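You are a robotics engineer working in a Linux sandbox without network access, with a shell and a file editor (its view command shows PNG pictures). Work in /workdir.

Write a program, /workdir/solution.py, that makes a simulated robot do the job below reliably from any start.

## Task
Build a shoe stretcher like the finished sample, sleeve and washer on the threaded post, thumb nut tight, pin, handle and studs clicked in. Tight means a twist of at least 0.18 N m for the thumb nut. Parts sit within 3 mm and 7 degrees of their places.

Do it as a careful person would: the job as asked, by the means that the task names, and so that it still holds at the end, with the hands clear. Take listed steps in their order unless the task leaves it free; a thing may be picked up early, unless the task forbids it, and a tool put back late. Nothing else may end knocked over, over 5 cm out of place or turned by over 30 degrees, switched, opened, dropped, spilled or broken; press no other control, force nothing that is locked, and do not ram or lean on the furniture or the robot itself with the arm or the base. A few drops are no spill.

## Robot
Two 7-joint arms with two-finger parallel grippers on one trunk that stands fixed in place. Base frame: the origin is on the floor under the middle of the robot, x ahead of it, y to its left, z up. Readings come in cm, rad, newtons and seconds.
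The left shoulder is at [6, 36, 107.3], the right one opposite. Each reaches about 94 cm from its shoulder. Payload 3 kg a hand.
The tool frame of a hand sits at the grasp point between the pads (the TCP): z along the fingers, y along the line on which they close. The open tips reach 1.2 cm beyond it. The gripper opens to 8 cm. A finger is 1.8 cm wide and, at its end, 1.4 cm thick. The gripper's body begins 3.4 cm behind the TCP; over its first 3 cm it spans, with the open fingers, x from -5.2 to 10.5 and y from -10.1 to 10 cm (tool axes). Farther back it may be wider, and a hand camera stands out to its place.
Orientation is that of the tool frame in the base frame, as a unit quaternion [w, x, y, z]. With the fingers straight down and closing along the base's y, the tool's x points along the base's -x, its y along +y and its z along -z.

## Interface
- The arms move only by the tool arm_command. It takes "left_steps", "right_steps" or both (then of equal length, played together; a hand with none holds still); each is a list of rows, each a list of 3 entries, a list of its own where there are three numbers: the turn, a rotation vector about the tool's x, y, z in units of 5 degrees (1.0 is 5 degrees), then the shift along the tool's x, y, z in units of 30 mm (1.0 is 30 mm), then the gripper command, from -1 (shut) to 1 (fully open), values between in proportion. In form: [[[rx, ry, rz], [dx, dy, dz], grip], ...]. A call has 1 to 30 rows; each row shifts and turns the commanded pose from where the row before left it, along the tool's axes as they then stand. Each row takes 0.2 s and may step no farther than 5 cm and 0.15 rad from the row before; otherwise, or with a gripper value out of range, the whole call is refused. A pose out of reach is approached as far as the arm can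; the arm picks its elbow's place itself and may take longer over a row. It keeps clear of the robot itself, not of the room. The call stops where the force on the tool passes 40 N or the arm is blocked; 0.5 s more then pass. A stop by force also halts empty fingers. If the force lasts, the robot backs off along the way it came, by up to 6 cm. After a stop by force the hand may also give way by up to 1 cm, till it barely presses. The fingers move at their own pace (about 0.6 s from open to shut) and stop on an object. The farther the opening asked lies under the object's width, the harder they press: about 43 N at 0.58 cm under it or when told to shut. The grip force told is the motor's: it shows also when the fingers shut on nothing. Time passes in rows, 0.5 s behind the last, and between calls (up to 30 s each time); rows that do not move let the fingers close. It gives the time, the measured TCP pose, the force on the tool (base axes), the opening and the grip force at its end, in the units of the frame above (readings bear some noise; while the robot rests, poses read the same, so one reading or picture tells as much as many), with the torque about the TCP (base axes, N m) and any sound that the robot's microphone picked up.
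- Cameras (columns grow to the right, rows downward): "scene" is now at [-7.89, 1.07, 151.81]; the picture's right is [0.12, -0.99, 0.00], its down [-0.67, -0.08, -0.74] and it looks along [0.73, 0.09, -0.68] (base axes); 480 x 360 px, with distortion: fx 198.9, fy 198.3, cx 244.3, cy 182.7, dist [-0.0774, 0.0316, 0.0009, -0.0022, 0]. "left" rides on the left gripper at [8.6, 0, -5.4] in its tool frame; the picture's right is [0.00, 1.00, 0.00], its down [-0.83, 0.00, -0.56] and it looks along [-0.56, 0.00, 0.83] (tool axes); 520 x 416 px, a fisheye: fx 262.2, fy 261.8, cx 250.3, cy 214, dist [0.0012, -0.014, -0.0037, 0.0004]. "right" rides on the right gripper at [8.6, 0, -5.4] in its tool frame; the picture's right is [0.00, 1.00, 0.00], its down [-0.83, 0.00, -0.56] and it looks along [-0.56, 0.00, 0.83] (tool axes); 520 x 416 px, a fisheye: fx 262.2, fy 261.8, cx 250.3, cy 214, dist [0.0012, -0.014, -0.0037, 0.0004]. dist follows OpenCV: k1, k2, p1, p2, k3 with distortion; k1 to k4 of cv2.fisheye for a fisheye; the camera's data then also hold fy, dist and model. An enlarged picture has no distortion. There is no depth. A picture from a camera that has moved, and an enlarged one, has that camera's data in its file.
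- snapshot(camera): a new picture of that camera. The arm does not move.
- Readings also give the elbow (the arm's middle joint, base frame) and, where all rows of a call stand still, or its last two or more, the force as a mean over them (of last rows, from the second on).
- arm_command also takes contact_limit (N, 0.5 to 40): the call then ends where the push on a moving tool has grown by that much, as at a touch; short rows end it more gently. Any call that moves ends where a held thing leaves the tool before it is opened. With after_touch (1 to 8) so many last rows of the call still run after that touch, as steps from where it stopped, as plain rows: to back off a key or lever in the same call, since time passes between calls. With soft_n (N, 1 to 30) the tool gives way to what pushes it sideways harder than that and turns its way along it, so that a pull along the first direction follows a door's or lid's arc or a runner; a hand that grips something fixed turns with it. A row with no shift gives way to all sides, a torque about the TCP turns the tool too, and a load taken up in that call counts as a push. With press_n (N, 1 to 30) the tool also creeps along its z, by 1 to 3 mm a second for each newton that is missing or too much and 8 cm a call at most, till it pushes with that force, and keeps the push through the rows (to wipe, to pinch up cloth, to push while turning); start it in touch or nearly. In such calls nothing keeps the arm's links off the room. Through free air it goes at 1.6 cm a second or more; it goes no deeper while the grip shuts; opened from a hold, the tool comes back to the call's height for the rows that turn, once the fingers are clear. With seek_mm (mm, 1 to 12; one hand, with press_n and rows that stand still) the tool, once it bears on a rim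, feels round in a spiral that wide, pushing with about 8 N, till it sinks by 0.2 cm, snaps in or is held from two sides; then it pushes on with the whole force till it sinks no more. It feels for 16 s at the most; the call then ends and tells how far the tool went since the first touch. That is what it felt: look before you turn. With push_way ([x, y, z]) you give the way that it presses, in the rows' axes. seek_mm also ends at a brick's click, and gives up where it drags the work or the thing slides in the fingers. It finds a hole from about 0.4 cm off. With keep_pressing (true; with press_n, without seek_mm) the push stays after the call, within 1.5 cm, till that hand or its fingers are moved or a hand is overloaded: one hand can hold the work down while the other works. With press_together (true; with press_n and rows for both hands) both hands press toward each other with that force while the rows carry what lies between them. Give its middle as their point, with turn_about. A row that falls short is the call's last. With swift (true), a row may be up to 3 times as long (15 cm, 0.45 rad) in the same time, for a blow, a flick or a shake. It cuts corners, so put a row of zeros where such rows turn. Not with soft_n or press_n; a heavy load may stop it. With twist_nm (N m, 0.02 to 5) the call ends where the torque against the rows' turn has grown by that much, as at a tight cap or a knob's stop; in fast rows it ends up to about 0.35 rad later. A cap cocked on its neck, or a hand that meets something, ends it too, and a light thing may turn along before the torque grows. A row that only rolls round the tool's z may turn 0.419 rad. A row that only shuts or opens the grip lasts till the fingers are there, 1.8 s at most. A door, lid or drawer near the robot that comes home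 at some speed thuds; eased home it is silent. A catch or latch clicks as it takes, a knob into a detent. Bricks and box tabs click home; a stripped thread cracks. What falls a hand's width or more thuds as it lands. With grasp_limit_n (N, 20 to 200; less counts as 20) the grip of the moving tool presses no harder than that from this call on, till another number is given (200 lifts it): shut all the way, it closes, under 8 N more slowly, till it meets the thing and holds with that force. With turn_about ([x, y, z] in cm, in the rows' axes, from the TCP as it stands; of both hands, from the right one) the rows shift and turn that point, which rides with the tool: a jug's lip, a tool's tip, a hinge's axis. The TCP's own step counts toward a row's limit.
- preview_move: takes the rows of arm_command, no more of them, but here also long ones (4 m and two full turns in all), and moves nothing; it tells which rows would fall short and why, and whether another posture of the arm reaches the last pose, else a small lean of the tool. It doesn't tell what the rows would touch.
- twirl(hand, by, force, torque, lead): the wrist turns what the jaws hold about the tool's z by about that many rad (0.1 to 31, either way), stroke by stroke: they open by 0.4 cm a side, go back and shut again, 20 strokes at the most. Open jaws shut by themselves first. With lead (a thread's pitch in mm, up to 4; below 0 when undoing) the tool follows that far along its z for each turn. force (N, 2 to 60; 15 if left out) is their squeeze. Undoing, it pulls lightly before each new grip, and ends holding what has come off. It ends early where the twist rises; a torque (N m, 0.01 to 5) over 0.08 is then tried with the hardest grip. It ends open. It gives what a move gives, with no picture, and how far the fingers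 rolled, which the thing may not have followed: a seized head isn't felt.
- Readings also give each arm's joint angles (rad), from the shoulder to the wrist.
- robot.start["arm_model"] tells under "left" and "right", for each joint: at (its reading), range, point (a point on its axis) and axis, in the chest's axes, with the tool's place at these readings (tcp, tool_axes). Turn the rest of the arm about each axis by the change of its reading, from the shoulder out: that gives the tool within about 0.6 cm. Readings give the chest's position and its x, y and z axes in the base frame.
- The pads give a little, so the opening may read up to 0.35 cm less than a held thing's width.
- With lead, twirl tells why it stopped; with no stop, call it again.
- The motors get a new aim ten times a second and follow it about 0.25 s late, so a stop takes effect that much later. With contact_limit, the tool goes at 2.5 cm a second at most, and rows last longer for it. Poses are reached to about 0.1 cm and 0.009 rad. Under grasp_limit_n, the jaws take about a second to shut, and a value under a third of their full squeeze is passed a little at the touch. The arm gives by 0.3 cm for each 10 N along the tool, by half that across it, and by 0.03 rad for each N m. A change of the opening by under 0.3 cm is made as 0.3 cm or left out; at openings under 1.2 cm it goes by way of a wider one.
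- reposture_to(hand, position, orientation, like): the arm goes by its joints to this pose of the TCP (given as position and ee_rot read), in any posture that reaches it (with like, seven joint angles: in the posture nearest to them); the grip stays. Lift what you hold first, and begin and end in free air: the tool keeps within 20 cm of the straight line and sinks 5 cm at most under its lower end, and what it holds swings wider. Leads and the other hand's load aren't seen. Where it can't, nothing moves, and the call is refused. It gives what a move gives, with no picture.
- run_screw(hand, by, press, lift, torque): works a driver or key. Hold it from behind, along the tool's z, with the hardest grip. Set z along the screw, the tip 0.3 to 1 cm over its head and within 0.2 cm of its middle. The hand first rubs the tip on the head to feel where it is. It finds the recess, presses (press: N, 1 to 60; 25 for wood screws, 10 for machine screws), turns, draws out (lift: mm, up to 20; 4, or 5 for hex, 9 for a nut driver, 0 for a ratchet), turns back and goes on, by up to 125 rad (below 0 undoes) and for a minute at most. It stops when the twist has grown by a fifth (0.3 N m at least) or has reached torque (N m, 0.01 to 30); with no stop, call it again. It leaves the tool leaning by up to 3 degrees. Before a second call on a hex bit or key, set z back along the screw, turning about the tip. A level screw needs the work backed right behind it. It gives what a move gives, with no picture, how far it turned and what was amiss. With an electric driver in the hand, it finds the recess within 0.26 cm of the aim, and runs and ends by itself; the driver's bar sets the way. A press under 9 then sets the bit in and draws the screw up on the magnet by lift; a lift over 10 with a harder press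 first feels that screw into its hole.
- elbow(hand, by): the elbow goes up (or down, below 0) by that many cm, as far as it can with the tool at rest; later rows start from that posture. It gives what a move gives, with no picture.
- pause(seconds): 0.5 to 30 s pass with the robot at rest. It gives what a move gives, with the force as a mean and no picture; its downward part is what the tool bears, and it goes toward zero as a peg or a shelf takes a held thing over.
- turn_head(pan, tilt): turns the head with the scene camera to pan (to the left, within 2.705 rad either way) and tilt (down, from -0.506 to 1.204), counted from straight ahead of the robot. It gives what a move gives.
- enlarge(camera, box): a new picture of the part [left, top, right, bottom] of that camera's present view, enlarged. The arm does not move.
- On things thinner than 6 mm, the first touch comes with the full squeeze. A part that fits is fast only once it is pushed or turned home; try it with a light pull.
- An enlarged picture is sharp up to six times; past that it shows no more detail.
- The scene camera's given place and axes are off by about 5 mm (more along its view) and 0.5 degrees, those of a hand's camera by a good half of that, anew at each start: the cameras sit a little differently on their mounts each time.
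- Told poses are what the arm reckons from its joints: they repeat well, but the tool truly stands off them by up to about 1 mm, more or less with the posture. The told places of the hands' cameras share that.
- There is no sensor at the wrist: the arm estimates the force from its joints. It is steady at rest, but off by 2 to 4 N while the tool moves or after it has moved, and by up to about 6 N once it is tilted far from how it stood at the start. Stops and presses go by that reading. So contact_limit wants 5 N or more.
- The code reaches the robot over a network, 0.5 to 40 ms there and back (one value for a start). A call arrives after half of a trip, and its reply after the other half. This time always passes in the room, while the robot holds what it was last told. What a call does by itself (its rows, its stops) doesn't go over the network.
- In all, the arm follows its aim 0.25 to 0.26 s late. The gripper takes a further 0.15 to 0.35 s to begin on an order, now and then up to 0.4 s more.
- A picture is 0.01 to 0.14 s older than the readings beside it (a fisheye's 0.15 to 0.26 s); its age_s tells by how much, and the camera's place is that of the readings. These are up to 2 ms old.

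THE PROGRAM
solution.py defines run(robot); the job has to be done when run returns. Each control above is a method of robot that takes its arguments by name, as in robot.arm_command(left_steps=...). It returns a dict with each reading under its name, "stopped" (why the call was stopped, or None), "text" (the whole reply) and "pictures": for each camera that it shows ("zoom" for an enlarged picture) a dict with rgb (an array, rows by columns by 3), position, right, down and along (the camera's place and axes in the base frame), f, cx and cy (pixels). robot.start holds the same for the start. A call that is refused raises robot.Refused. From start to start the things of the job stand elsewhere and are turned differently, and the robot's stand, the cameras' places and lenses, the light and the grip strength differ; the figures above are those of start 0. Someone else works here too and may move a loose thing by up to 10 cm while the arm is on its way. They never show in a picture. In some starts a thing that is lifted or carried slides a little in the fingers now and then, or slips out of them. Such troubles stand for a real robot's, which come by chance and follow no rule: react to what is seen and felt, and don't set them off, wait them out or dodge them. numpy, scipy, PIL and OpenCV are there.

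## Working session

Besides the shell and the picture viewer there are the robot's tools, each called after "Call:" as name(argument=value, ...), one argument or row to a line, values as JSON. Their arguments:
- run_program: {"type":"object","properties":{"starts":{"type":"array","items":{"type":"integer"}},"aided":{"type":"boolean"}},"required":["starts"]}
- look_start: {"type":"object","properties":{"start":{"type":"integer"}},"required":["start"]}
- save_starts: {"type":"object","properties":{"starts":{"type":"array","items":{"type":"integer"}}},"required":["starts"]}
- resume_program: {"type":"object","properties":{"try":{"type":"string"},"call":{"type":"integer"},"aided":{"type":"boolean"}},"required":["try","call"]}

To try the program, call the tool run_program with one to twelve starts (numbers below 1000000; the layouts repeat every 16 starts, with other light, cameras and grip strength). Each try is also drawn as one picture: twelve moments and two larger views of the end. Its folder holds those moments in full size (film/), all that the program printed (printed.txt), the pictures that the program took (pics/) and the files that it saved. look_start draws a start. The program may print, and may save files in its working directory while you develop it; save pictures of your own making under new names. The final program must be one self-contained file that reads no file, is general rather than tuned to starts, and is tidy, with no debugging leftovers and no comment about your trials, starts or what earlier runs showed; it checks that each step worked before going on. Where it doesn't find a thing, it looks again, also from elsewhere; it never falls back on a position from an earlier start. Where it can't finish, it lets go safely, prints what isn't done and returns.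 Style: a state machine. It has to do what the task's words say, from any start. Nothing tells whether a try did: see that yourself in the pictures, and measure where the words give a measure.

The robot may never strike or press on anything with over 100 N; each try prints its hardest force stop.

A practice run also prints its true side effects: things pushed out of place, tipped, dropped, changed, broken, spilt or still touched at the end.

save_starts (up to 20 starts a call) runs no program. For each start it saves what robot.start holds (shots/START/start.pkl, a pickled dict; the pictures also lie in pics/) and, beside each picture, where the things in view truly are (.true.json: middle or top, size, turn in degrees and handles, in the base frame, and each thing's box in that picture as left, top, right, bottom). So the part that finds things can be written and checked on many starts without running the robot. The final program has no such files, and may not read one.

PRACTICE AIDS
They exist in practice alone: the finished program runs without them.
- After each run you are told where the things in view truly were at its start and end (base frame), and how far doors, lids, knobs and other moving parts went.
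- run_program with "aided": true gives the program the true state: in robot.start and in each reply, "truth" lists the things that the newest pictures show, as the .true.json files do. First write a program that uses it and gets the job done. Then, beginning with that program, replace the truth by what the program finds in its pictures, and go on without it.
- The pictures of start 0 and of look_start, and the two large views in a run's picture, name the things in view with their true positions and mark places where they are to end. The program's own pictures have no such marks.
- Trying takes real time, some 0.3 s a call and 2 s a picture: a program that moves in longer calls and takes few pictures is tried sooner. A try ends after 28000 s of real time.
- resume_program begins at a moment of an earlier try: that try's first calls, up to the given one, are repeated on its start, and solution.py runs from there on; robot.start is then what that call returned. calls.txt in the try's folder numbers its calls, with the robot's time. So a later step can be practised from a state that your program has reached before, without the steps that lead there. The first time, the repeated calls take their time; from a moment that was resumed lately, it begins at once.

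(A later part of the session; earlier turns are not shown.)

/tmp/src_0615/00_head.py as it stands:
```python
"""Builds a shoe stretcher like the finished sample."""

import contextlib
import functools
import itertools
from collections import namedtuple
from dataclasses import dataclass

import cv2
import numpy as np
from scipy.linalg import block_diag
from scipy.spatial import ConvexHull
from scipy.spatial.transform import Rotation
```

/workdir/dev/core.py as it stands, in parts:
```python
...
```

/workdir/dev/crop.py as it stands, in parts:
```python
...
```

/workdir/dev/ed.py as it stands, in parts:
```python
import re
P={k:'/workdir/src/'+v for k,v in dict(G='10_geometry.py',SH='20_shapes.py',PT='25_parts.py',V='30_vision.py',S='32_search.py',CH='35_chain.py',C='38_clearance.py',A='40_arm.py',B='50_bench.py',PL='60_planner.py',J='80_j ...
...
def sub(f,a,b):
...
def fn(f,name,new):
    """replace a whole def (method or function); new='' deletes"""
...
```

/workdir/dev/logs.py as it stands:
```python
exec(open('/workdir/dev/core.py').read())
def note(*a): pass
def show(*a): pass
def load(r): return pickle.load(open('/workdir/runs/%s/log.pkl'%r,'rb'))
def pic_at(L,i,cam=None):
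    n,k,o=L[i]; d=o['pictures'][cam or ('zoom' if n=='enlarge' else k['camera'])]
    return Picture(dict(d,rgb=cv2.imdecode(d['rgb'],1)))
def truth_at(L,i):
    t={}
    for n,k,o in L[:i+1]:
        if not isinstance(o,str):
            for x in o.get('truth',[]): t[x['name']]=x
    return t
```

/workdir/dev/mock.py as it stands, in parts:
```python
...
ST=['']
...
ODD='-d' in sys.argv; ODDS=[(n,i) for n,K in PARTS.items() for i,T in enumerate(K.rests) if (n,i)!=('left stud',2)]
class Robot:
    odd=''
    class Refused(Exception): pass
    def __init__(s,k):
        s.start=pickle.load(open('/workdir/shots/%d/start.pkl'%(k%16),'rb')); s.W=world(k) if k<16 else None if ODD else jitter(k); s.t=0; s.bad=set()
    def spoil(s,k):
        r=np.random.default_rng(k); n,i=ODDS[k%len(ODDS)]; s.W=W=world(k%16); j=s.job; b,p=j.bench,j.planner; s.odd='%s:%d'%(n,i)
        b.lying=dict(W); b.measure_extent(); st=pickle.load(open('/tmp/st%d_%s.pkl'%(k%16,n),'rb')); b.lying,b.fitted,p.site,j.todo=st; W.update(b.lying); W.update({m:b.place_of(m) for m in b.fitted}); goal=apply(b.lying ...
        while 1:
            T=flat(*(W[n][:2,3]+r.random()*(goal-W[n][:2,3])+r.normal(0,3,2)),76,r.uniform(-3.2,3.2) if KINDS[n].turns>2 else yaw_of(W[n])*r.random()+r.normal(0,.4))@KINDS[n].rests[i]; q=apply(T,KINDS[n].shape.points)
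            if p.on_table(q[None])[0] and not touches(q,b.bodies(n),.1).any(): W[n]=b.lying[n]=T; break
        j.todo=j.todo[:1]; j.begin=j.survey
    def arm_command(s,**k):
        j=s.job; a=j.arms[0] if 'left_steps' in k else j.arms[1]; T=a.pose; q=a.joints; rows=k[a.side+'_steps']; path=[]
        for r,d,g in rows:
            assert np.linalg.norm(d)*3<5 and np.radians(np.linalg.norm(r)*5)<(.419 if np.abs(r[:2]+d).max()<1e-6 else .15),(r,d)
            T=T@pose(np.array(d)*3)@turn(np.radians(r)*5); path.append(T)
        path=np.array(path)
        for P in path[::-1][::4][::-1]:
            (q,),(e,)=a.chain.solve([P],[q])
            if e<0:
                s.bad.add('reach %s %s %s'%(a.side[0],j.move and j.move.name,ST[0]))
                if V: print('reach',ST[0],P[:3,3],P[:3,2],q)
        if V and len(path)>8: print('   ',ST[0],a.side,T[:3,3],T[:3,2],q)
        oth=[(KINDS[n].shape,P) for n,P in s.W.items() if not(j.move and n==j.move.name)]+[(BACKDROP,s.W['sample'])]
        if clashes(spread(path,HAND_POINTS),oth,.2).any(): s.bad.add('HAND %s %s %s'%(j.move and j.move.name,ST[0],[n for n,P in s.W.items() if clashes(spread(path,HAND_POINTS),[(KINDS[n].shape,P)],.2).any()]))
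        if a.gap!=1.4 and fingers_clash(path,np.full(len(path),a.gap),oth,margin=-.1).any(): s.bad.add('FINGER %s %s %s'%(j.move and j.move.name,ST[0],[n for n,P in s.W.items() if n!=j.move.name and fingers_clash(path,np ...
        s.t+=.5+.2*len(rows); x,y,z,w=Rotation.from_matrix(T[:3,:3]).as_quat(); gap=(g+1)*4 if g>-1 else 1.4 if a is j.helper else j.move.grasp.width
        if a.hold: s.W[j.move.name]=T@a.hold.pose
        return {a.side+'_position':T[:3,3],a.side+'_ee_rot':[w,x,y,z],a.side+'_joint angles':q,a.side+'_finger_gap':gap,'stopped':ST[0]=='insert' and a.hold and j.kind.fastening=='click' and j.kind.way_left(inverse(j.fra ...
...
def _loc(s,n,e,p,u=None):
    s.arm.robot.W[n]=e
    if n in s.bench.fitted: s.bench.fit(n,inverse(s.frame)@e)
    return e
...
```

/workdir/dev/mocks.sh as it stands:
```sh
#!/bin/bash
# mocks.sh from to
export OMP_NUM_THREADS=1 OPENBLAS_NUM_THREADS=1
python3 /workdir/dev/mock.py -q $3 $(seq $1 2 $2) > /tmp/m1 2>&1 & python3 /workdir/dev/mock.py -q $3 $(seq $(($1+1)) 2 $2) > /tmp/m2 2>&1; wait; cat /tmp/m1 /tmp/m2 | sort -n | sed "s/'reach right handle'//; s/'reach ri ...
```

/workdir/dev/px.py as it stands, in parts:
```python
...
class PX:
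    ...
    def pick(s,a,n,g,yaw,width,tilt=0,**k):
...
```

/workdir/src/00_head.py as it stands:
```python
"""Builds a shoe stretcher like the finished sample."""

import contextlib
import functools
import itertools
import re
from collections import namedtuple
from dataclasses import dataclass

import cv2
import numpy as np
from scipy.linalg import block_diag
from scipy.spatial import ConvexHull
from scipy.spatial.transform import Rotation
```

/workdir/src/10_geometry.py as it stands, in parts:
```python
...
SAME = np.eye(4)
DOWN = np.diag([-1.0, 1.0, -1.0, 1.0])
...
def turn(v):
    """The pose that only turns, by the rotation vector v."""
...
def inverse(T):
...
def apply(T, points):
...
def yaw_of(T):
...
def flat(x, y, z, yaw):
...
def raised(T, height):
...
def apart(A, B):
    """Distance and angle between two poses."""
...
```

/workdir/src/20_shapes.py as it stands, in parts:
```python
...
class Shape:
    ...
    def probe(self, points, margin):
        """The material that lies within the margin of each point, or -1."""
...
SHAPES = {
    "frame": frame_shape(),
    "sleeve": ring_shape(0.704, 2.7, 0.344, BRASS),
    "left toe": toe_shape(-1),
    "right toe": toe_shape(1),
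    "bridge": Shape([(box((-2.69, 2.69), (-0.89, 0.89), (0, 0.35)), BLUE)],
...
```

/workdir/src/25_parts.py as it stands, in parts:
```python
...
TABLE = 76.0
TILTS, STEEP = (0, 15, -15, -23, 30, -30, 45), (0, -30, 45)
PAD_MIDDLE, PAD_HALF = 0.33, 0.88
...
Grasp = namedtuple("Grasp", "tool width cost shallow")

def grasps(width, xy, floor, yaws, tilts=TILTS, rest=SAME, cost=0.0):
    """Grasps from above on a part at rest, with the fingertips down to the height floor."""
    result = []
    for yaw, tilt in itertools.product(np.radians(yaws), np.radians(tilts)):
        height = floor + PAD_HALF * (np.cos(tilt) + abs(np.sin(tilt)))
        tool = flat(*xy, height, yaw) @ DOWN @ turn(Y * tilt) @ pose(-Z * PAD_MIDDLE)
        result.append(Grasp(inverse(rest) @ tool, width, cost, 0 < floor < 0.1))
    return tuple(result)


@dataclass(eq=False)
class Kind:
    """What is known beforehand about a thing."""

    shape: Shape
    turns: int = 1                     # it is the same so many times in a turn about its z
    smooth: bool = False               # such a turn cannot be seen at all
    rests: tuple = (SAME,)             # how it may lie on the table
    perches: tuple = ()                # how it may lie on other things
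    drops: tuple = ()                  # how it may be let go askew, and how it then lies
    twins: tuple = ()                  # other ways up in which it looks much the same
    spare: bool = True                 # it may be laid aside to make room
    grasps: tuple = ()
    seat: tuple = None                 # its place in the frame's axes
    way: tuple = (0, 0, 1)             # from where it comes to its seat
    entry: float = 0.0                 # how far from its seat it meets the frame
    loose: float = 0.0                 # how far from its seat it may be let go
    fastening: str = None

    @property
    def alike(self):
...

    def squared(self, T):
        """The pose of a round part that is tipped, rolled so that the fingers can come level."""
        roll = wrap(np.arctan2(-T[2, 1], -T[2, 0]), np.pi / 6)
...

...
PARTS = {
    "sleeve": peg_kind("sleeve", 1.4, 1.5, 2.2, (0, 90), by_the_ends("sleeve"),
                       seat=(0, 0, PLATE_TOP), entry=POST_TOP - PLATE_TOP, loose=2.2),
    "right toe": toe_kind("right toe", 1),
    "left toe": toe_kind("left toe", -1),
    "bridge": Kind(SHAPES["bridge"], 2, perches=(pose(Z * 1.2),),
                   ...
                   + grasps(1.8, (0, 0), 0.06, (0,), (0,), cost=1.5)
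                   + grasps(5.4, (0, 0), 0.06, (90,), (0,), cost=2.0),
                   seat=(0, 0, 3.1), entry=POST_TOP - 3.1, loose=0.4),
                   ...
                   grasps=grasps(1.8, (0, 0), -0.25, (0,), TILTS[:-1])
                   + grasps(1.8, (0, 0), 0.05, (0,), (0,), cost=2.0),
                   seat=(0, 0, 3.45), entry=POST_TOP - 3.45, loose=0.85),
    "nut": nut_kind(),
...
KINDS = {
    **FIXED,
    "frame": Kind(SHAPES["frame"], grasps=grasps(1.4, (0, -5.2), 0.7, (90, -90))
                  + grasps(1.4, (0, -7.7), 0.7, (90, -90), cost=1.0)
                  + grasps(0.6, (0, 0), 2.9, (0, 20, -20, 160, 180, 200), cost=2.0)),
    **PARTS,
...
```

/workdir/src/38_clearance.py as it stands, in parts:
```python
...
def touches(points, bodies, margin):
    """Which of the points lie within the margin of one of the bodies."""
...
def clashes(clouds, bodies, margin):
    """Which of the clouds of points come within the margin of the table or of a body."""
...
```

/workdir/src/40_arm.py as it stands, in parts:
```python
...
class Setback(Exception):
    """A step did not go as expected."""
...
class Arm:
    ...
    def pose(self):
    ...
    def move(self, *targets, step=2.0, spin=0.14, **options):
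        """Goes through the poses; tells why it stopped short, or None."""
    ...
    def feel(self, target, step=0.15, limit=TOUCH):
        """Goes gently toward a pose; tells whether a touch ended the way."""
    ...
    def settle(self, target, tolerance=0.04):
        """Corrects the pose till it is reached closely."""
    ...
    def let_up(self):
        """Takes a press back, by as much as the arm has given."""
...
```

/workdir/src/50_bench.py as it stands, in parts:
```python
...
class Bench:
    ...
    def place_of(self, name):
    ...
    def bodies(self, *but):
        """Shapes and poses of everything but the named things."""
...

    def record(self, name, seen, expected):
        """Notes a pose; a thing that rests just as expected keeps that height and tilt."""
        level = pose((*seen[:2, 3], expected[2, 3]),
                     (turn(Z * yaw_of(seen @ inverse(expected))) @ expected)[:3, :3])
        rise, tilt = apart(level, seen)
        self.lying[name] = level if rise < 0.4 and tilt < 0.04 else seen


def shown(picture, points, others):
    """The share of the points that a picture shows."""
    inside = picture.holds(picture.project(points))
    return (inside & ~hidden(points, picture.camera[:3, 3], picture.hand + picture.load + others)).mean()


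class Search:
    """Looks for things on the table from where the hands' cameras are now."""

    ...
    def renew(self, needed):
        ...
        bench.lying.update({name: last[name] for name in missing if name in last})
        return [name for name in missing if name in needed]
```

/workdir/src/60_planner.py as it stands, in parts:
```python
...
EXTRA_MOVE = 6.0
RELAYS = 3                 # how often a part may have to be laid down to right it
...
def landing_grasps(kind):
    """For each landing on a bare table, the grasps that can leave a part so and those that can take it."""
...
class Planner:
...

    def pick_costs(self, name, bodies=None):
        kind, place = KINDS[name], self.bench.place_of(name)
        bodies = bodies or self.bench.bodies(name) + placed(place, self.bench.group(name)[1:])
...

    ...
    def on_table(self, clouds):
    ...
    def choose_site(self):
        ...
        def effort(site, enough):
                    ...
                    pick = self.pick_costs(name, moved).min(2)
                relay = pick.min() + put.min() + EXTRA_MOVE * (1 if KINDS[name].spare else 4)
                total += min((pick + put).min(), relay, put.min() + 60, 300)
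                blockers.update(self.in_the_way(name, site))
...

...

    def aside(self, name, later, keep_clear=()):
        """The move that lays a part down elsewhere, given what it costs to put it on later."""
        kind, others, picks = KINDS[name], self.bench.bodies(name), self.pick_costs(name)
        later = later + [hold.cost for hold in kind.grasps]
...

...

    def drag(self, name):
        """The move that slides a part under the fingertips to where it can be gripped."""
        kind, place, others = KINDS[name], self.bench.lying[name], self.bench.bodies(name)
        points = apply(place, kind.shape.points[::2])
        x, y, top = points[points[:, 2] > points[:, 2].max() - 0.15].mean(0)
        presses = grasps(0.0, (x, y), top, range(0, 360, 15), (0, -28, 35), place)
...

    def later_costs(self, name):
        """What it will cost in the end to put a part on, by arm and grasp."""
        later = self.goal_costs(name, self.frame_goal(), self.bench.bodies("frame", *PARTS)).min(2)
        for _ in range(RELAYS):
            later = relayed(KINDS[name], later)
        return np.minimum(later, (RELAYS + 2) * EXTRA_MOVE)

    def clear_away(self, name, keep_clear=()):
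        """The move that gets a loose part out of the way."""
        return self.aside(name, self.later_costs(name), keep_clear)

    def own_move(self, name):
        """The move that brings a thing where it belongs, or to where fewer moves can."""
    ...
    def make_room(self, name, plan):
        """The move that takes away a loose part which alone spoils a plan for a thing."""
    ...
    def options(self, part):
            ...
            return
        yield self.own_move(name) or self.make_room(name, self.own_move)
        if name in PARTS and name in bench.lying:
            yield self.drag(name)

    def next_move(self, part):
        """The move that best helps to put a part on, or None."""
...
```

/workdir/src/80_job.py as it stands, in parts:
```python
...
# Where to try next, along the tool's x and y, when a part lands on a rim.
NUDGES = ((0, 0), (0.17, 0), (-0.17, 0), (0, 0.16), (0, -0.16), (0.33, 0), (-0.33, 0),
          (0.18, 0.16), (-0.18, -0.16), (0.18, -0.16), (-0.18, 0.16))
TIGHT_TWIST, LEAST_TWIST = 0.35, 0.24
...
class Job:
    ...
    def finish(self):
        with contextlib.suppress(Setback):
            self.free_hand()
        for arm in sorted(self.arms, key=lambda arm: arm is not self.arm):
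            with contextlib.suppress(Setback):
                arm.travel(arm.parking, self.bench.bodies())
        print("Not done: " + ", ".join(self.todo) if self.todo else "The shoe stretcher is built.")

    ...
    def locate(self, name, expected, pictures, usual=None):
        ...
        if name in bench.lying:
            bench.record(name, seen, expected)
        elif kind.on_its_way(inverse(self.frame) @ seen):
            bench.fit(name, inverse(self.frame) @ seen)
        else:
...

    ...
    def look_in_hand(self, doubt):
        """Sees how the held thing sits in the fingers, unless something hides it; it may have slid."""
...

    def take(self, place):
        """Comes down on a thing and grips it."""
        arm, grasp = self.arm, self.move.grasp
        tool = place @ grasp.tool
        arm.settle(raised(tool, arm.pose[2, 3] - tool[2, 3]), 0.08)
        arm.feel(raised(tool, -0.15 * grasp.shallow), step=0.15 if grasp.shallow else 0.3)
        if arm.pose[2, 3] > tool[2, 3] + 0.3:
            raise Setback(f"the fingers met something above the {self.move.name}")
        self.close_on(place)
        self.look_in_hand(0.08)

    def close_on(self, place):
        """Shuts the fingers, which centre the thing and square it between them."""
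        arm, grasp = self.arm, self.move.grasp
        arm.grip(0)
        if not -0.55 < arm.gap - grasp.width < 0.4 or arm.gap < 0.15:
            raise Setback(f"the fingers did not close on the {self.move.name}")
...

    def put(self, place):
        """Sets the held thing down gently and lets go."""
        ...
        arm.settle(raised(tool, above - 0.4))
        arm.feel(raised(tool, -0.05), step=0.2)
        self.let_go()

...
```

View /workdir/pics/m.png

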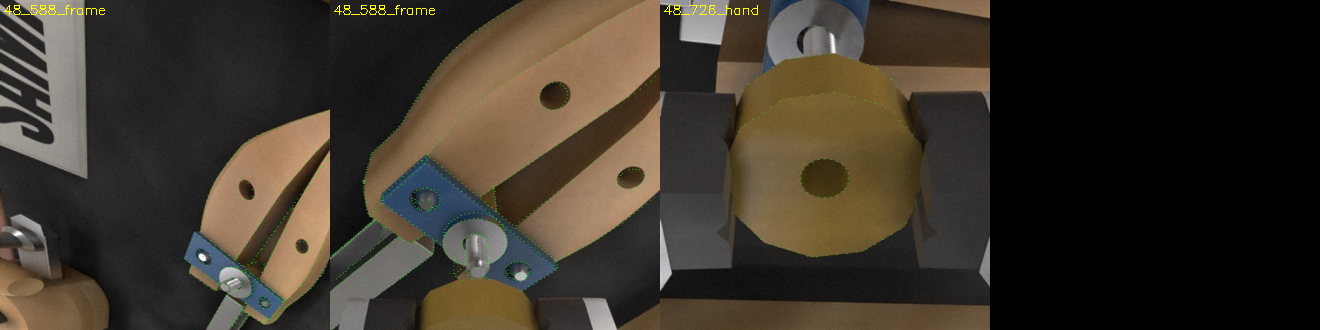

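```bash
cd /workdir && cat src/00_head.py | tail -12 && python3 - <<'E'
exec(open('dev/ed.py').read())
sub('src/00_head.py','import dataclass','import dataclass, replace')
sub(J,'''NUDGES = ((0, 0), (0.17, 0), (-0.17, 0), (0, 0.16), (0, -0.16), (0.33, 0), (-0.33, 0),
          (0.18, 0.16), (-0.18, -0.16), (0.18, -0.16), (-0.18, 0.16))''','''NUDGES = [(0, 0)] + [(side * x, side * y) for x, y in (
    (0.13, 0), (0.06, 0.11), (-0.06, 0.11), (0.28, 0), (0, 0.25), (0.2, 0.17), (-0.2, 0.17)) for side in (1, -1)]''')
fn(PT,'grasps','''
def grasps(width, xy, floor, yaws, tilts=TILTS, rest=SAME, cost=0.0):
    """Grasps from above on a part at rest, with the fingertips down to the height floor.
    Tilted fingers take a flat part with the lower corners of their pads."""
    result, shallow = [], 0 < floor < 0.1
    for yaw, tilt in itertools.product(np.radians(yaws), np.radians(tilts)):
        height = floor + PAD_HALF * (np.cos(tilt) + abs(np.sin(tilt)))
        corner = PAD_HALF * (np.sign(tilt) * np.cos(tilt) - np.sin(tilt))
        tool = (flat(*xy, height, yaw) @ pose(-0.8 * shallow * corner * X)
                @ DOWN @ turn(Y * tilt) @ pose(-Z * PAD_MIDDLE))
        result.append(Grasp(inverse(rest) @ tool, width, cost, shallow))
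    return tuple(result)


def pinches(shape, rest):
    """Grasps from all sides on a thing that lies askew, at its middle and toward its ends."""
    result = ()
    for yaw in range(0, 180, 15):
        axes = turn(Z * np.radians(yaw))
        points = apply(inverse(axes) @ rest, shape.points)
        for share in (0.15, 0.5, 0.85):
            x = points[:, 0].min() + share * np.ptp(points[:, 0])
            y, z = points[np.abs(points[:, 0] - x) < PAD_HALF, 1:].T
            contact = min(z[y < y.min() + 0.05].max(), z[y > y.max() - 0.05].max())
            if np.ptp(y) < 6.6:
                result += grasps(np.ptp(y), apply(axes, (x, (y.min() + y.max()) / 2, 0))[:2],
                                 max(contact - 0.5, 0.06), (yaw, yaw + 180), (0, -25, 30), rest,
                                 np.ptp(y) + 2 * abs(share - 0.5))
    return result
''')
fn(PT,'lying','''
def grounded(shape, T):
    """A pose, raised or lowered till the shape just touches the height zero."""
    return raised(T, -apply(T, shape.corners)[:, 2].min())


def lying(name, tip, spin=0.0, axis=Y):
    """A thing on the table, spun about its own z and then tipped, both by some degrees."""
    return grounded(SHAPES[name], turn(axis * np.radians(tip)) @ turn(Z * np.radians(spin)))
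''')
sub(PT,'grasps(5.4, (0, 0), 0.06, (90,), (0,), cost=2.0)','grasps(5.4, (0, 0), 0.06, (90,), TILTS[:-1], cost=2.0)')
sub(PT,'''grasps(1.8, (0, 0), 0.05, (0,), (0,), cost=2.0),''','''grasps(1.8, (0, 0), 0.05, (0,), (0,), cost=2.0)
                   + grasps(1.8, (0, 0), 0.05, (0,), TILTS[1:-1], cost=4.0),''')
fn(B,'record','''
    def record(self, name, seen, expected):
        """Notes a pose; a thing that rests just as expected keeps that height and tilt."""
        level = pose((*seen[:2, 3], expected[2, 3]),
                     (turn(Z * yaw_of(seen @ inverse(expected))) @ expected)[:3, :3])
        rise, tilt = apart(level, seen)
        self.lying[name] = level if rise < 0.4 and tilt < 0.04 else seen

    def bed(self, name):
        """Puts a thing at just the height at which it lies on what is under it, if that is near."""
        points, rises = apply(self.lying[name], KINDS[name].shape.points), np.linspace(-0.5, 0.5, 51)
        if abs(points[:, 2].min() - TABLE) > 0.03 and name in PARTS:
            sunk = clashes(points + np.outer(rises, Z)[:, None], self.bodies(name), -0.005)
            if sunk[0] and not sunk[-1]:
                self.lying[name] = raised(self.lying[name], rises[np.flatnonzero(sunk)[-1] + 1])
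''')
sub(B,'''        return [name for name in missing if name in needed]''','''        for name in bench.lying:
            bench.bed(name)
        return [name for name in missing if name in needed]''')
sub(J,'''            bench.record(name, seen, expected)
''','''            bench.record(name, seen, expected)
            bench.bed(name)
''')
fn(PL,'relayed','''
def relayed(kind, puts, times=1):
    """The costs of putting a part on, by arm and grasp, if it may be laid down on its way."""
    for _ in range(times):
        puts = np.min([puts] + [np.where(leaves, puts[:, takes].min(initial=np.inf) + EXTRA_MOVE, puts)
                                for leaves, takes in landing_grasps(kind)], 0)
    return puts
''')
sub(PL,'''                relay = pick.min() + put.min() + EXTRA_MOVE * (1 if KINDS[name].spare else 4)
''','''                relay = (pick + relayed(KINDS[name], put, RELAYS)).min() + 3 * EXTRA_MOVE * (not KINDS[name].spare)
''')
sub(PL,'''        for _ in range(RELAYS):
            later = relayed(KINDS[name], later)
        return np.minimum(later, (RELAYS + 2) * EXTRA_MOVE)''','''        return np.minimum(relayed(KINDS[name], later, RELAYS), (RELAYS + 2) * EXTRA_MOVE)''')
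sub(PL,'''    def pick_costs(self, name, bodies=None):
        kind, place = KINDS[name], self.bench.place_of(name)''','''    def pick_costs(self, name, bodies=None, kind=None):
        kind, place = kind or KINDS[name], self.bench.place_of(name)''')
sub(PL,'''    def aside(self, name, later, keep_clear=()):''','''    def aside(self, name, later, keep_clear=(), kind=None):''')
sub(PL,'''kind, others, picks = KINDS[name], self.bench.bodies(name), self.pick_costs(name)''','''kind, others, picks = kind or KINDS[name], self.bench.bodies(name), self.pick_costs(name, kind=kind)''')
sub(PL,'''    def drag(self, name):
        """The move that slides a part under the fingertips to where it can be gripped."""
        kind, place, others = KINDS[name], self.bench.lying[name], self.bench.bodies(name)
        points = apply(place, kind.shape.points[::2])
''','''    def pluck(self, name, keep_clear=()):
        """The move that takes a part by whatever the fingers can reach, and lets it go in the open."""
        shape = KINDS[name].shape
        askew = grounded(shape, pose((0, 0, 0), self.bench.lying[name][:3, :3]))
        kind = replace(KINDS[name], turns=1, rests=(askew,), drops=(), grasps=pinches(shape, askew))
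        best = self.pick_costs(name, kind=kind).min((0, 2)).argsort()[:12]
        kind.grasps = [kind.grasps[k] for k in best]
        return self.aside(name, np.zeros((2, len(best))), keep_clear, kind)

    def drag(self, name):
        """The move that slides a part over the table, under the fingertips, to where it can be gripped."""
        kind, place, others = KINDS[name], self.bench.lying[name], self.bench.bodies(name)
        points = apply(place, kind.shape.points[::2])
        if touches(points - 0.3 * Z, self.bench.bodies(name, "frame"), -0.1).any():
            return None
''')
fn(PL,'clear_away','''
    def clear_away(self, name, keep_clear=()):
        """The move that gets a loose part out of the way."""
        return self.aside(name, self.later_costs(name), keep_clear) or self.pluck(name, keep_clear)
''')
sub(PL,'''        yield self.own_move(name) or self.make_room(name, self.own_move)
        if name in PARTS and name in bench.lying:
            yield self.drag(name)''','''        yield self.own_move(name)
        stuck = name in PARTS and name in bench.lying and np.isinf(self.pick_costs(name)).all()
        yield stuck and self.pluck(name)
        yield self.make_room(name, self.own_move)
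        yield stuck and (self.make_room(name, self.pluck) or self.drag(name))''')
fn(J,'take','''
    def take(self, place):
        """Comes down on a thing and grips it. A part that is only laid aside may sit as it will."""
        arm, grasp = self.arm, self.move.grasp
        tool = place @ grasp.tool
        arm.settle(raised(tool, arm.pose[2, 3] - tool[2, 3]), 0.08)
        arm.feel(raised(tool, -0.15 * grasp.shallow), step=0.15 if grasp.shallow else 0.3)
        if arm.pose[2, 3] > tool[2, 3] + 0.3:
            raise Setback(f"the fingers met something above the {self.move.name}")
        if grasp.shallow:
            arm.let_up()
        roughly = self.move.goal is not None and self.move.name in PARTS
        self.close_on(place, grasp.width if roughly else 0.55)
        if not roughly:
            self.look_in_hand(0.08)
''')
sub(J,'def close_on(self, place):','def close_on(self, place, give=0.55):')
sub(J,'if not -0.55 < arm.gap','if not -give < arm.gap')
sub(J,'''        with contextlib.suppress(Setback):
            self.look_in_hand(0.03)
        tool = place''','''        with contextlib.suppress(Setback):
            self.look_in_hand(0.08)
        if not arm.hold:
            raise Setback("the part left the fingers")
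        tool = place''')
sub(J,'arm.feel(raised(tool, -0.05), step=0.2)','arm.feel(raised(tool, 0.1 if self.move.grasp.shallow else -0.05), step=0.2)')
# physical drops for the mock
sub('dev/mock.py','''            if p.on_table(q[None])[0] and not''','''            if '-p' in sys.argv:
                if p.on_table(q[None])[0] and touches(q,b.bodies(n),-.1).any(): W[n]=b.lying[n]=fall(n,T,b.bodies(n),r); s.odd+=' z%.1f'%(apply(W[n],KINDS[n].shape.corners)[:,2].min()-76); break
                if r.random()<.02: sys.stderr.write('skip\\n'); j.todo=[]; j.begin=j.finish; return
                continue
            if p.on_table(q[None])[0] and not''')
sub('dev/mock.py','class Robot:','''def fall(n,T,bodies,r):
    sh=KINDS[n].shape; P=r.uniform(sh.low,sh.high,(6000,3)); P=P[(sh.probe(P,0)>=0)]; c=P.mean(0); P=np.vstack([P[sh.probe(P,-.08)<0][:500],sh.points[::2]])-c
    o=apply(T,c); g=np.stack(np.meshgrid(np.arange(-12,12,.1)+o[0],np.arange(-12,12,.1)+o[1],indexing='ij'),2).reshape(-1,2); H=np.full(len(g),76.)
    for z in np.r_[76.28,np.arange(76.3,82,.1)]: H[touches(np.c_[g,np.full(len(g),z)],bodies,.03)]=z
    H=H.reshape(240,240); Rm=T[:3,:3]; xy=np.zeros(2)
    def h(Rm,xy):
        q=P@Rm.T; i=np.clip(((q[:,:2]+xy+12)*10).round().astype(int),0,239); return (H[i[:,0],i[:,1]]-q[:,2]).max()
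    e=h(Rm,xy)
    for s in np.geomspace(.25,.02,2500):
        R2=Rotation.from_rotvec(r.normal(0,s/sh.radius,3)).as_matrix()@Rm; x2=xy+r.normal(0,s*.6,2); e2=h(R2,x2)
        if e2<e-.1*np.linalg.norm(x2-xy): Rm,xy,e=R2,x2,e2
    return KINDS[n].squared(pose((*(o[:2]+xy),e),Rm)@pose(-c))
def relax(n,T):
    K=KINDS[n]
    if n=='frame': return T
    c=max((rest@a for rest in K.rests for a in K.alike),key=lambda Q:Q[2,:3]@T[2,:3]); Q=turn(Z*yaw_of(T@inverse(c)))@c
    return pose((apply(T,K.shape.middle)-apply(Q,K.shape.middle))*(1,1,0)+76*Z)@Q
class Robot:''')
sub('dev/mock.py','''    s.arm.robot.W[n]=e
''','''    if ST[0]=='set_down': e=s.bench.lying[n]=relax(n,e)
    s.arm.robot.W[n]=e
''')
E
python3 build.py dev && sh dev/mocks.sh 0 15 | cut -c1-120
```

```text
import itertools
import re
from collections import namedtuple
from dataclasses import dataclass

import cv2
import numpy as np
from scipy.linalg import block_diag
from scipy.spatial import ConvexHull
from scipy.spatial.transform import Rotation


2451 lines
0  ok 349s cpu 17  27.4 heel:R10>66,-10 handl:R16>70,-16
1  ok 309s cpu 14  19.1 handl:R13>63,-32
2  ok 300s cpu 20  68.6 nut:R-1>62,-21
3  ok 341s cpu 24  376.9 frame:R1>72,3 handl:R15>62,17
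4  ok 347s cpu 26  324.3 frame:R0>64,2 handl:L9>62,18
5  ok 308s cpu 13  27.3 handl:L13>47,-16
6  ok 409s cpu 26  1224.4 Ltoe:L4>65,-16 frame:L67>72,24 handl:R7>78,-7
7  ok 334s cpu 16  19.6 handl:R13>64,-25
8  ok 343s cpu 16  19.6 handl:R34>80,-26
9  ok 363s cpu 15  29.4 handl:R43>69,-24
10  ok 324s cpu 18  10.6 heel:R7>55,-31
11  ok 340s cpu 27  321.1 nut:R0>62,-14 frame:L7>57,14 handl:R31>56,-15
12  ok 313s cpu 13  20.9 handl:R19>58,-33
13  ok 319s cpu 14  28.0 handl:R22>74,-20
14  ok 311s cpu 14  26.0 handl:R16>64,-16
15  ok 320s cpu 26  319.9 frame:L42>60,7 handl:R7>58,-25
```

```bash
cd /workdir && python3 - <<'E'
exec(open('dev/ed.py').read())
sub(B,'''    def bed(self, name):''','''    def propped(self, name, *but):
        """Whether a loose thing lies on another one or leans on it."""
        points = apply(raised(self.lying[name], -0.3), KINDS[name].shape.points)
        return touches(points, self.bodies(name, *but), -0.05).any()

    def bed(self, name):''')
sub(PL,'''        if touches(points - 0.3 * Z, self.bench.bodies(name, "frame"), -0.1).any():
            return None
''','')
sub(PL,'''        kind, place, others = KINDS[name], self.bench.lying[name], self.bench.bodies(name)
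''','''        if self.bench.propped(name, "frame"):
            return None
        kind, place, others = KINDS[name], self.bench.lying[name], self.bench.bodies(name)
''')
sub(PL,'''        yield stuck and self.pluck(name)
        yield self.make_room(name, self.own_move)
        yield stuck and (self.make_room(name, self.pluck) or self.drag(name))''','''        yield stuck and bench.propped(name) and self.pluck(name)
        yield self.make_room(name, self.own_move)
        yield stuck and (self.pluck(name) or self.make_room(name, self.pluck) or self.drag(name))''')
E
python3 build.py dev && python3 dev/mock.py -q 2 | cut -c1-100; timeout 570 sh dev/mocks.sh 132 230 '-d -p' > /tmp/pm; grep -c " ok " /tmp/pm; grep -c "[LR]-1" /tmp/pm; grep -v " ok \|skip" /tmp/pm | sed "s/TODO \[[^]]*\]//; s/there is no way to put the.*/NOWAY/" | cut -c1-150
```

```text
2456 lines
2  ok 302s cpu 20  site here 68.6 heel:R0>58,-25
72
43
139 right toe:1 z-0.0  171s cpu 9  Rtoe:L-1>65,12
140 right toe:2 z-0.0  183s cpu 11  Rtoe:L-1>59,9 Rtoe:L39>62,14 Rtoe:L37>64,17 Rtoe:L23>60,19 Rtoe:L25>60,25 Rtoe:L23>59,27
141 right toe:3 z-0.0  212s cpu 13  Rtoe:L-1>79,23 Ltoe:L14>67,24 Rtoe:L26>67,32 Rtoe:L27>64,19 Rtoe:L21>64,19
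142 right toe:4 z-0.0  192s cpu 13  Ltoe:L-1>62,30 Rtoe:L-1>57,27 Ltoe:L0>63,34 Rtoe:L29>70,6 Rtoe:R27>51,1 Rtoe:R25>51,-1 Rtoe:R25>52,-4
144 left toe:1 z-0.0  202s cpu 10  Ltoe:L25>64,26 Ltoe:L23>64,34 Ltoe:L21>66,33 Ltoe:L21>61,29 Ltoe:L21>60,25 Ltoe:L21>66,26 Ltoe:L25>68,30
145 left toe:2 z3.1  191s cpu 11  Ltoe:L-1>60,5 Ltoe:L37>64,12 Ltoe:L25>63,15 Ltoe:L25>64,16
146 left toe:3 z0.5  141s cpu 10  Ltoe:L-1>72,17 Ltoe:L-1>73,18
147 left toe:4 z-0.0  136s cpu 10  Ltoe:L-1>81,3
160 pin:0 z-0.0  136s cpu 13  pin:L-1>68,5
168 left stud:1 z-0.0  4s cpu 4  60.4 !!NOWAY
173 right toe:1 z-0.0  204s cpu 11  Rtoe:L21>64,19
174 right toe:2 z0.0  210s cpu 11  Rtoe:L-1>67,12 Rtoe:R37>53,-5 Rtoe:R25>52,-4
175 right toe:3 z-0.0  238s cpu 12  Rtoe:L27>53,19 Rtoe:L21>51,19 Rtoe:L21>51,15 Rtoe:R23>50,13 Rtoe:R23>50,17 Rtoe:L21>51,17
176 right toe:4 z0.0  150s cpu 11  Rtoe:L-1>68,-11 Rtoe:R-1>66,-14
178 left toe:1 z-0.0  187s cpu 11  Ltoe:L-1>70,19 Ltoe:L21>66,20 Ltoe:L23>64,28 Ltoe:L25>66,26
179 left toe:2 z-0.0  193s cpu 11  Ltoe:L-1>78,1 Ltoe:L37>71,19 Ltoe:L20>78,20 Ltoe:L21>76,18 Ltoe:L23>78,20
180 left toe:3 z-0.0  138s cpu 12  Ltoe:L-1>71,16 Ltoe:L-1>70,18
181 left toe:4 z-0.0  51s cpu 4  Ltoe:R-1>55,-5 Ltoe:R-1>55,-7 Ltoe:R-1>57,-8 Ltoe:R27>52,-6 !!the place is out of reach
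194 pin:0 z-0.0  134s cpu 14  pin:L-1>75,-0
207 right toe:1 z-0.0  202s cpu 13  Ltoe:L0>55,-20 Rtoe:L21>53,19 Rtoe:L21>51,17 Rtoe:L21>53,15 Rtoe:L23>57,21 Rtoe:L25>56,21 Rtoe:L21>51,23 Rtoe:L21>
208 right toe:2 z-0.0  193s cpu 13  Rtoe:L-1>76,-12 Rtoe:R36>64,-15 Rtoe:R37>61,-15 Rtoe:R25>64,-17 Rtoe:R25>61,-21 Rtoe:R25>64,-25 Rtoe:R25>64,-29 Rt
209 right toe:3 z-0.0  220s cpu 12  Rtoe:L-1>63,13 Rtoe:R26>63,-29 Rtoe:R27>62,10 Rtoe:L21>64,12 Rtoe:L20>63,11 Rtoe:L21>64,10
210 right toe:4 z-0.0  135s cpu 8  Rtoe:L-1>74,19
212 left toe:1 z0.5  144s cpu 12  Ltoe:R-1>73,-1 Ltoe:R-1>74,-2
213 left toe:2 z-0.0  214s cpu 12  Ltoe:L37>42,31 Ltoe:L21>43,29 Ltoe:R21>52,33 Ltoe:R20>42,34 Ltoe:L21>44,34 Ltoe:L21>42,30 Ltoe:L21>52,30 Ltoe:L22>3
214 left toe:3 z-0.0  162s cpu 156  Ltoe:L-1>78,21 81.9 Ltoe:L34>83,12 83.1 Ltoe:L34>81,26 Ltoe:L34>83,8 Ltoe:L34>81,28
215 left toe:4 z-0.0  171s cpu 122  Ltoe:L-1>65,18 Ltoe:L-1>67,15 79.0 Ltoe:L34>66,27 Ltoe:L34>64,19 Ltoe:L34>70,28 Ltoe:L34>73,24 Ltoe:L34>68,27 Ltoe
```

```bash
cd /workdir && python3 - <<'E'
exec(open('dev/ed.py').read())
sub('dev/mock.py',"if ST[0]=='set_down':","if ST[0]=='set_down' and not any(g is s.move.grasp for g in s.kind.grasps):")
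sub('dev/mock.py',"    for s in np.geomspace","    for s in np.geomspace")
E
export OMP_NUM_THREADS=1; L=$(grep -v " ok \|skip" /tmp/pm | cut -d' ' -f1); (python3 dev/mock.py -q -d -p $(echo "$L" | awk 'NR%2') > /tmp/a & python3 dev/mock.py -q -d -p $(echo "$L" | awk 'NR%2==0') >/tmp/b; wait); cat /tmp/a /tmp/b | sort -n | grep -v " ok \|skip" | sed "s/TODO \[[^]]*\]//; s/there is no way to put the.*/NOWAY/" | cut -c1-150; python3 dev/mock.py -v -d -p 160 | grep plan | head -3
```

```text
139 right toe:1 z-0.0  171s cpu 9  Rtoe:L-1>65,12
146 left toe:3 z0.5  141s cpu 12  Ltoe:L-1>72,17 Ltoe:L-1>73,18
147 left toe:4 z-0.0  136s cpu 12  Ltoe:L-1>81,3
160 pin:0 z-0.0  136s cpu 14  pin:L-1>68,5
168 left stud:1 z-0.0  4s cpu 5  site here 60.4 !!NOWAY
176 right toe:4 z0.0  150s cpu 11  Rtoe:L-1>68,-11 Rtoe:R-1>66,-14
180 left toe:3 z-0.0  138s cpu 12  Ltoe:L-1>71,16 Ltoe:L-1>70,18
181 left toe:4 z-0.0  51s cpu 4  Ltoe:R-1>55,-5 Ltoe:R-1>55,-7 Ltoe:R-1>57,-8 Ltoe:R27>52,-6 !!the place is out of reach
194 pin:0 z-0.0  134s cpu 15  pin:L-1>75,-0
210 right toe:4 z-0.0  135s cpu 9  Rtoe:L-1>74,19
212 left toe:1 z0.5  144s cpu 12  Ltoe:R-1>73,-1 Ltoe:R-1>74,-2
214 left toe:3 z-0.0  162s cpu 163  Ltoe:L-1>78,21 site here 81.9 Ltoe:L34>83,12 site here 83.1 Ltoe:L34>81,26 Ltoe:L34>83,8 Ltoe:L34>81,28
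215 left toe:4 z-0.0  171s cpu 126  Ltoe:L-1>65,18 Ltoe:L-1>67,15 site here 79.0 Ltoe:L34>66,27 Ltoe:L34>64,19 Ltoe:L34>70,28 Ltoe:L34>73,24 Ltoe:L34>
plan pin left grasp -1 cost 0 to [67.7  5.2 76.8]
plan pin left grasp -1 cost 0 to [67.7  5.2 76.9]
plan pin left grasp -1 cost 0 to [67.7  5.2 76.9]
```

```bash
cd /workdir && cat >> dev/mock.py <<'E'
if '-x' in sys.argv:
    j=R.job; n=j.todo[0]; np.set_printoptions(precision=2); print(j.bench.lying[n][2],j.planner.pick_costs(n).min(),j.bench.propped(n),j.move.grasp.width,j.move.origin[2],j.move.goal[0][2])
E
python3 dev/mock.py -q -x -d -p 160 | tail -1;  python3 dev/mock.py -q -x -d -p 147 | tail -1; python3 dev/mock.py -v -d -p 181 | tail -7 | cut -c1-200
```

```text
[-1.    0.   -0.02 76.86] inf False 1.0047774593740422 [-1.    0.   -0.02 76.86] [-1.    0.   -0.02 76.86]
[ 0.98 -0.06 -0.17 79.82] inf False 2.3076604272951786 [ 0.98 -0.06 -0.17 79.82] [ 0.98 -0.06 -0.17 79.82]
plan left toe right grasp -1 cost 0 to [56.8 -7.9 79.8]
    fetch right [55.1  1.4 78.1] [ 0. -0. -1.] [ 0.5  0.7  0.2  1.9 -0.2  0.6 -0.5]
    set_down right [52.9 -0.7 78.1] [-0. -0. -1.] [ 0.4  0.6  0.2  2.1 -0.2  0.5 -1. ]
plan left toe right grasp 27 cost 0 to [52.4 -6.2 77.8]
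fetch: the place is out of reach
SETBACK the place is out of reach
181 left toe:4 z-0.0 TODO ['left toe'] 51s cpu 4  Ltoe:R-1>55,-5 Ltoe:R-1>55,-7 Ltoe:R-1>57,-8 Ltoe:R27>52,-6 !!the place is out of reach
```

```bash
cd /workdir && python3 - <<'E'
exec(open('dev/ed.py').read())
fn(PL,'pluck','''
    def pluck(self, name, keep_clear=()):
        """The move that takes a part by whatever the fingers can reach, and lets it go in the open."""
        kind = KINDS[name]
        askew = grounded(kind.shape, pose((0, 0, 0), self.bench.lying[name][:3, :3]))
        holds = pinches(kind.shape, askew)
        best = self.pick_costs(name, kind=replace(kind, turns=1, grasps=holds)).min((0, 2)).argsort()[:12]
        later = np.hstack([self.later_costs(name), np.full((2, len(best)), np.inf)])
        return self.aside(name, later, keep_clear, replace(
            kind, rests=(), drops=((askew, kind.at_rest(askew)),), grasps=(*kind.grasps, *(holds[k] for k in best))))
''')
sub(PT,'''    def squared(self, T):''','''    def at_rest(self, T):
        """How a thing will lie on the table when it is let go askew."""
        rest = max((rest @ A for rest in self.rests for A in self.alike), key=lambda R: R[2, :3] @ T[2, :3])
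        rest = turn(Z * yaw_of(T @ inverse(rest))) @ rest
        return pose((apply(T, self.shape.middle) - apply(rest, self.shape.middle)) * (1, 1, 0)) @ rest

    def squared(self, T):''')
sub('dev/mock.py',"    if ST[0]=='set_down' and not any(g is s.move.grasp for g in s.kind.grasps): e=s.bench.lying[n]=relax(n,e)\n","")
E
python3 build.py dev; timeout 575 sh dev/mocks.sh 132 263 '-d -p' > /tmp/pm; grep -c " ok " /tmp/pm; grep -c "[LR]-1" /tmp/pm; grep -v " ok \|skip" /tmp/pm | sed "s/TODO \[[^]]*\]//; s/there is no way to put the.*/NOWAY/" | cut -c1-150
```

```text
2463 lines
0
0
```

```bash
cd /workdir && cat dev/t_survey.py | head -20; python3 dev/brief.py 030_start52 | grep "s washer" | cut -c1-200; python3 dev/crop.py washer 22 030_start48:386 030_start48:408 030_start48:436 030_start52:400 030_start52:425 030_start52:450 | tail -2
```

```text
"""t_survey.py run:call[:name] ... : redo the survey that ends at that call (zooms from the log, else cut from the whole picture)"""
import sys; A=sys.argv[1:]; sys.argv=['x']; __name__='x'
exec(open('/workdir/dev/t_fit.py').read())
def survey(r,i,fitted=None):
    L=load(r); j=i
    while L[j][0] in('enlarge','snapshot','pause'): j-=1
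    rd=dict(L[0][2])
    for n,k,o in L[1:j+1]:
        if n not in('enlarge','snapshot') and not isinstance(o,str): rd.update(o)
    class R:
        class Refused(Exception): pass
        def __getattr__(s,n):
            def f(**k):
                c=[x for x in L[j+1:i+1] if x[0]==n and x[1]['camera']==k['camera']]
                o=min(c,key=lambda x:np.abs(np.subtract(x[1].get('box',0),k.get('box',0))).sum(),default=None)
                if n=='enlarge' and (o is None or np.abs(np.subtract(o[1]['box'],k['box'])).max()>20):
                    d=[x for x in L[j+1:i+1] if x[0]=='snapshot' and x[1]['camera']==k['camera']][0][2]['pictures'][k['camera']]; d=dict(d,rgb=cv2.imdecode(d['rgb'],1)); w=Picture(d); b=k['box']
                    q=(np.array([[b[0],b[1]],[b[2],b[1]],[b[0],b[3]],[b[2],b[3]]])-w.centre)/w.focal; a=np.linalg.norm(q,axis=1,keepdims=True); q*=np.tan(np.minimum(a,1.1))/a; lo=q.min(0); f=260/np.ptp(q,axis=0).max()
                    g=np.stack(np.meshgrid(np.arange(260),np.arange(260)),2)/f+lo; px=w.project(apply(w.camera,np.dstack([g,np.ones((260,260))])))
                    return {'pictures':{'zoom':dict(d,rgb=cv2.remap(d['rgb'],px.astype(np.float32),None,cv2.INTER_CUBIC),f=f,fy=f,cx=-lo[0]*f,cy=-lo[1]*f,model=None)}}
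369 426s washer R0:0 s.92 h.95 !!the part left the fingers@382 !!not found: washer@410 !!not found: washer@432 !!not found: washer@459 !!not found: washer@482 !!not found: washer@508 !!not found: wash
030_start52:425 [62.8, 3.9, 79.4] -37.0 14
030_start52:450 [62.8, 3.9, 79.4] -37.0 14
```

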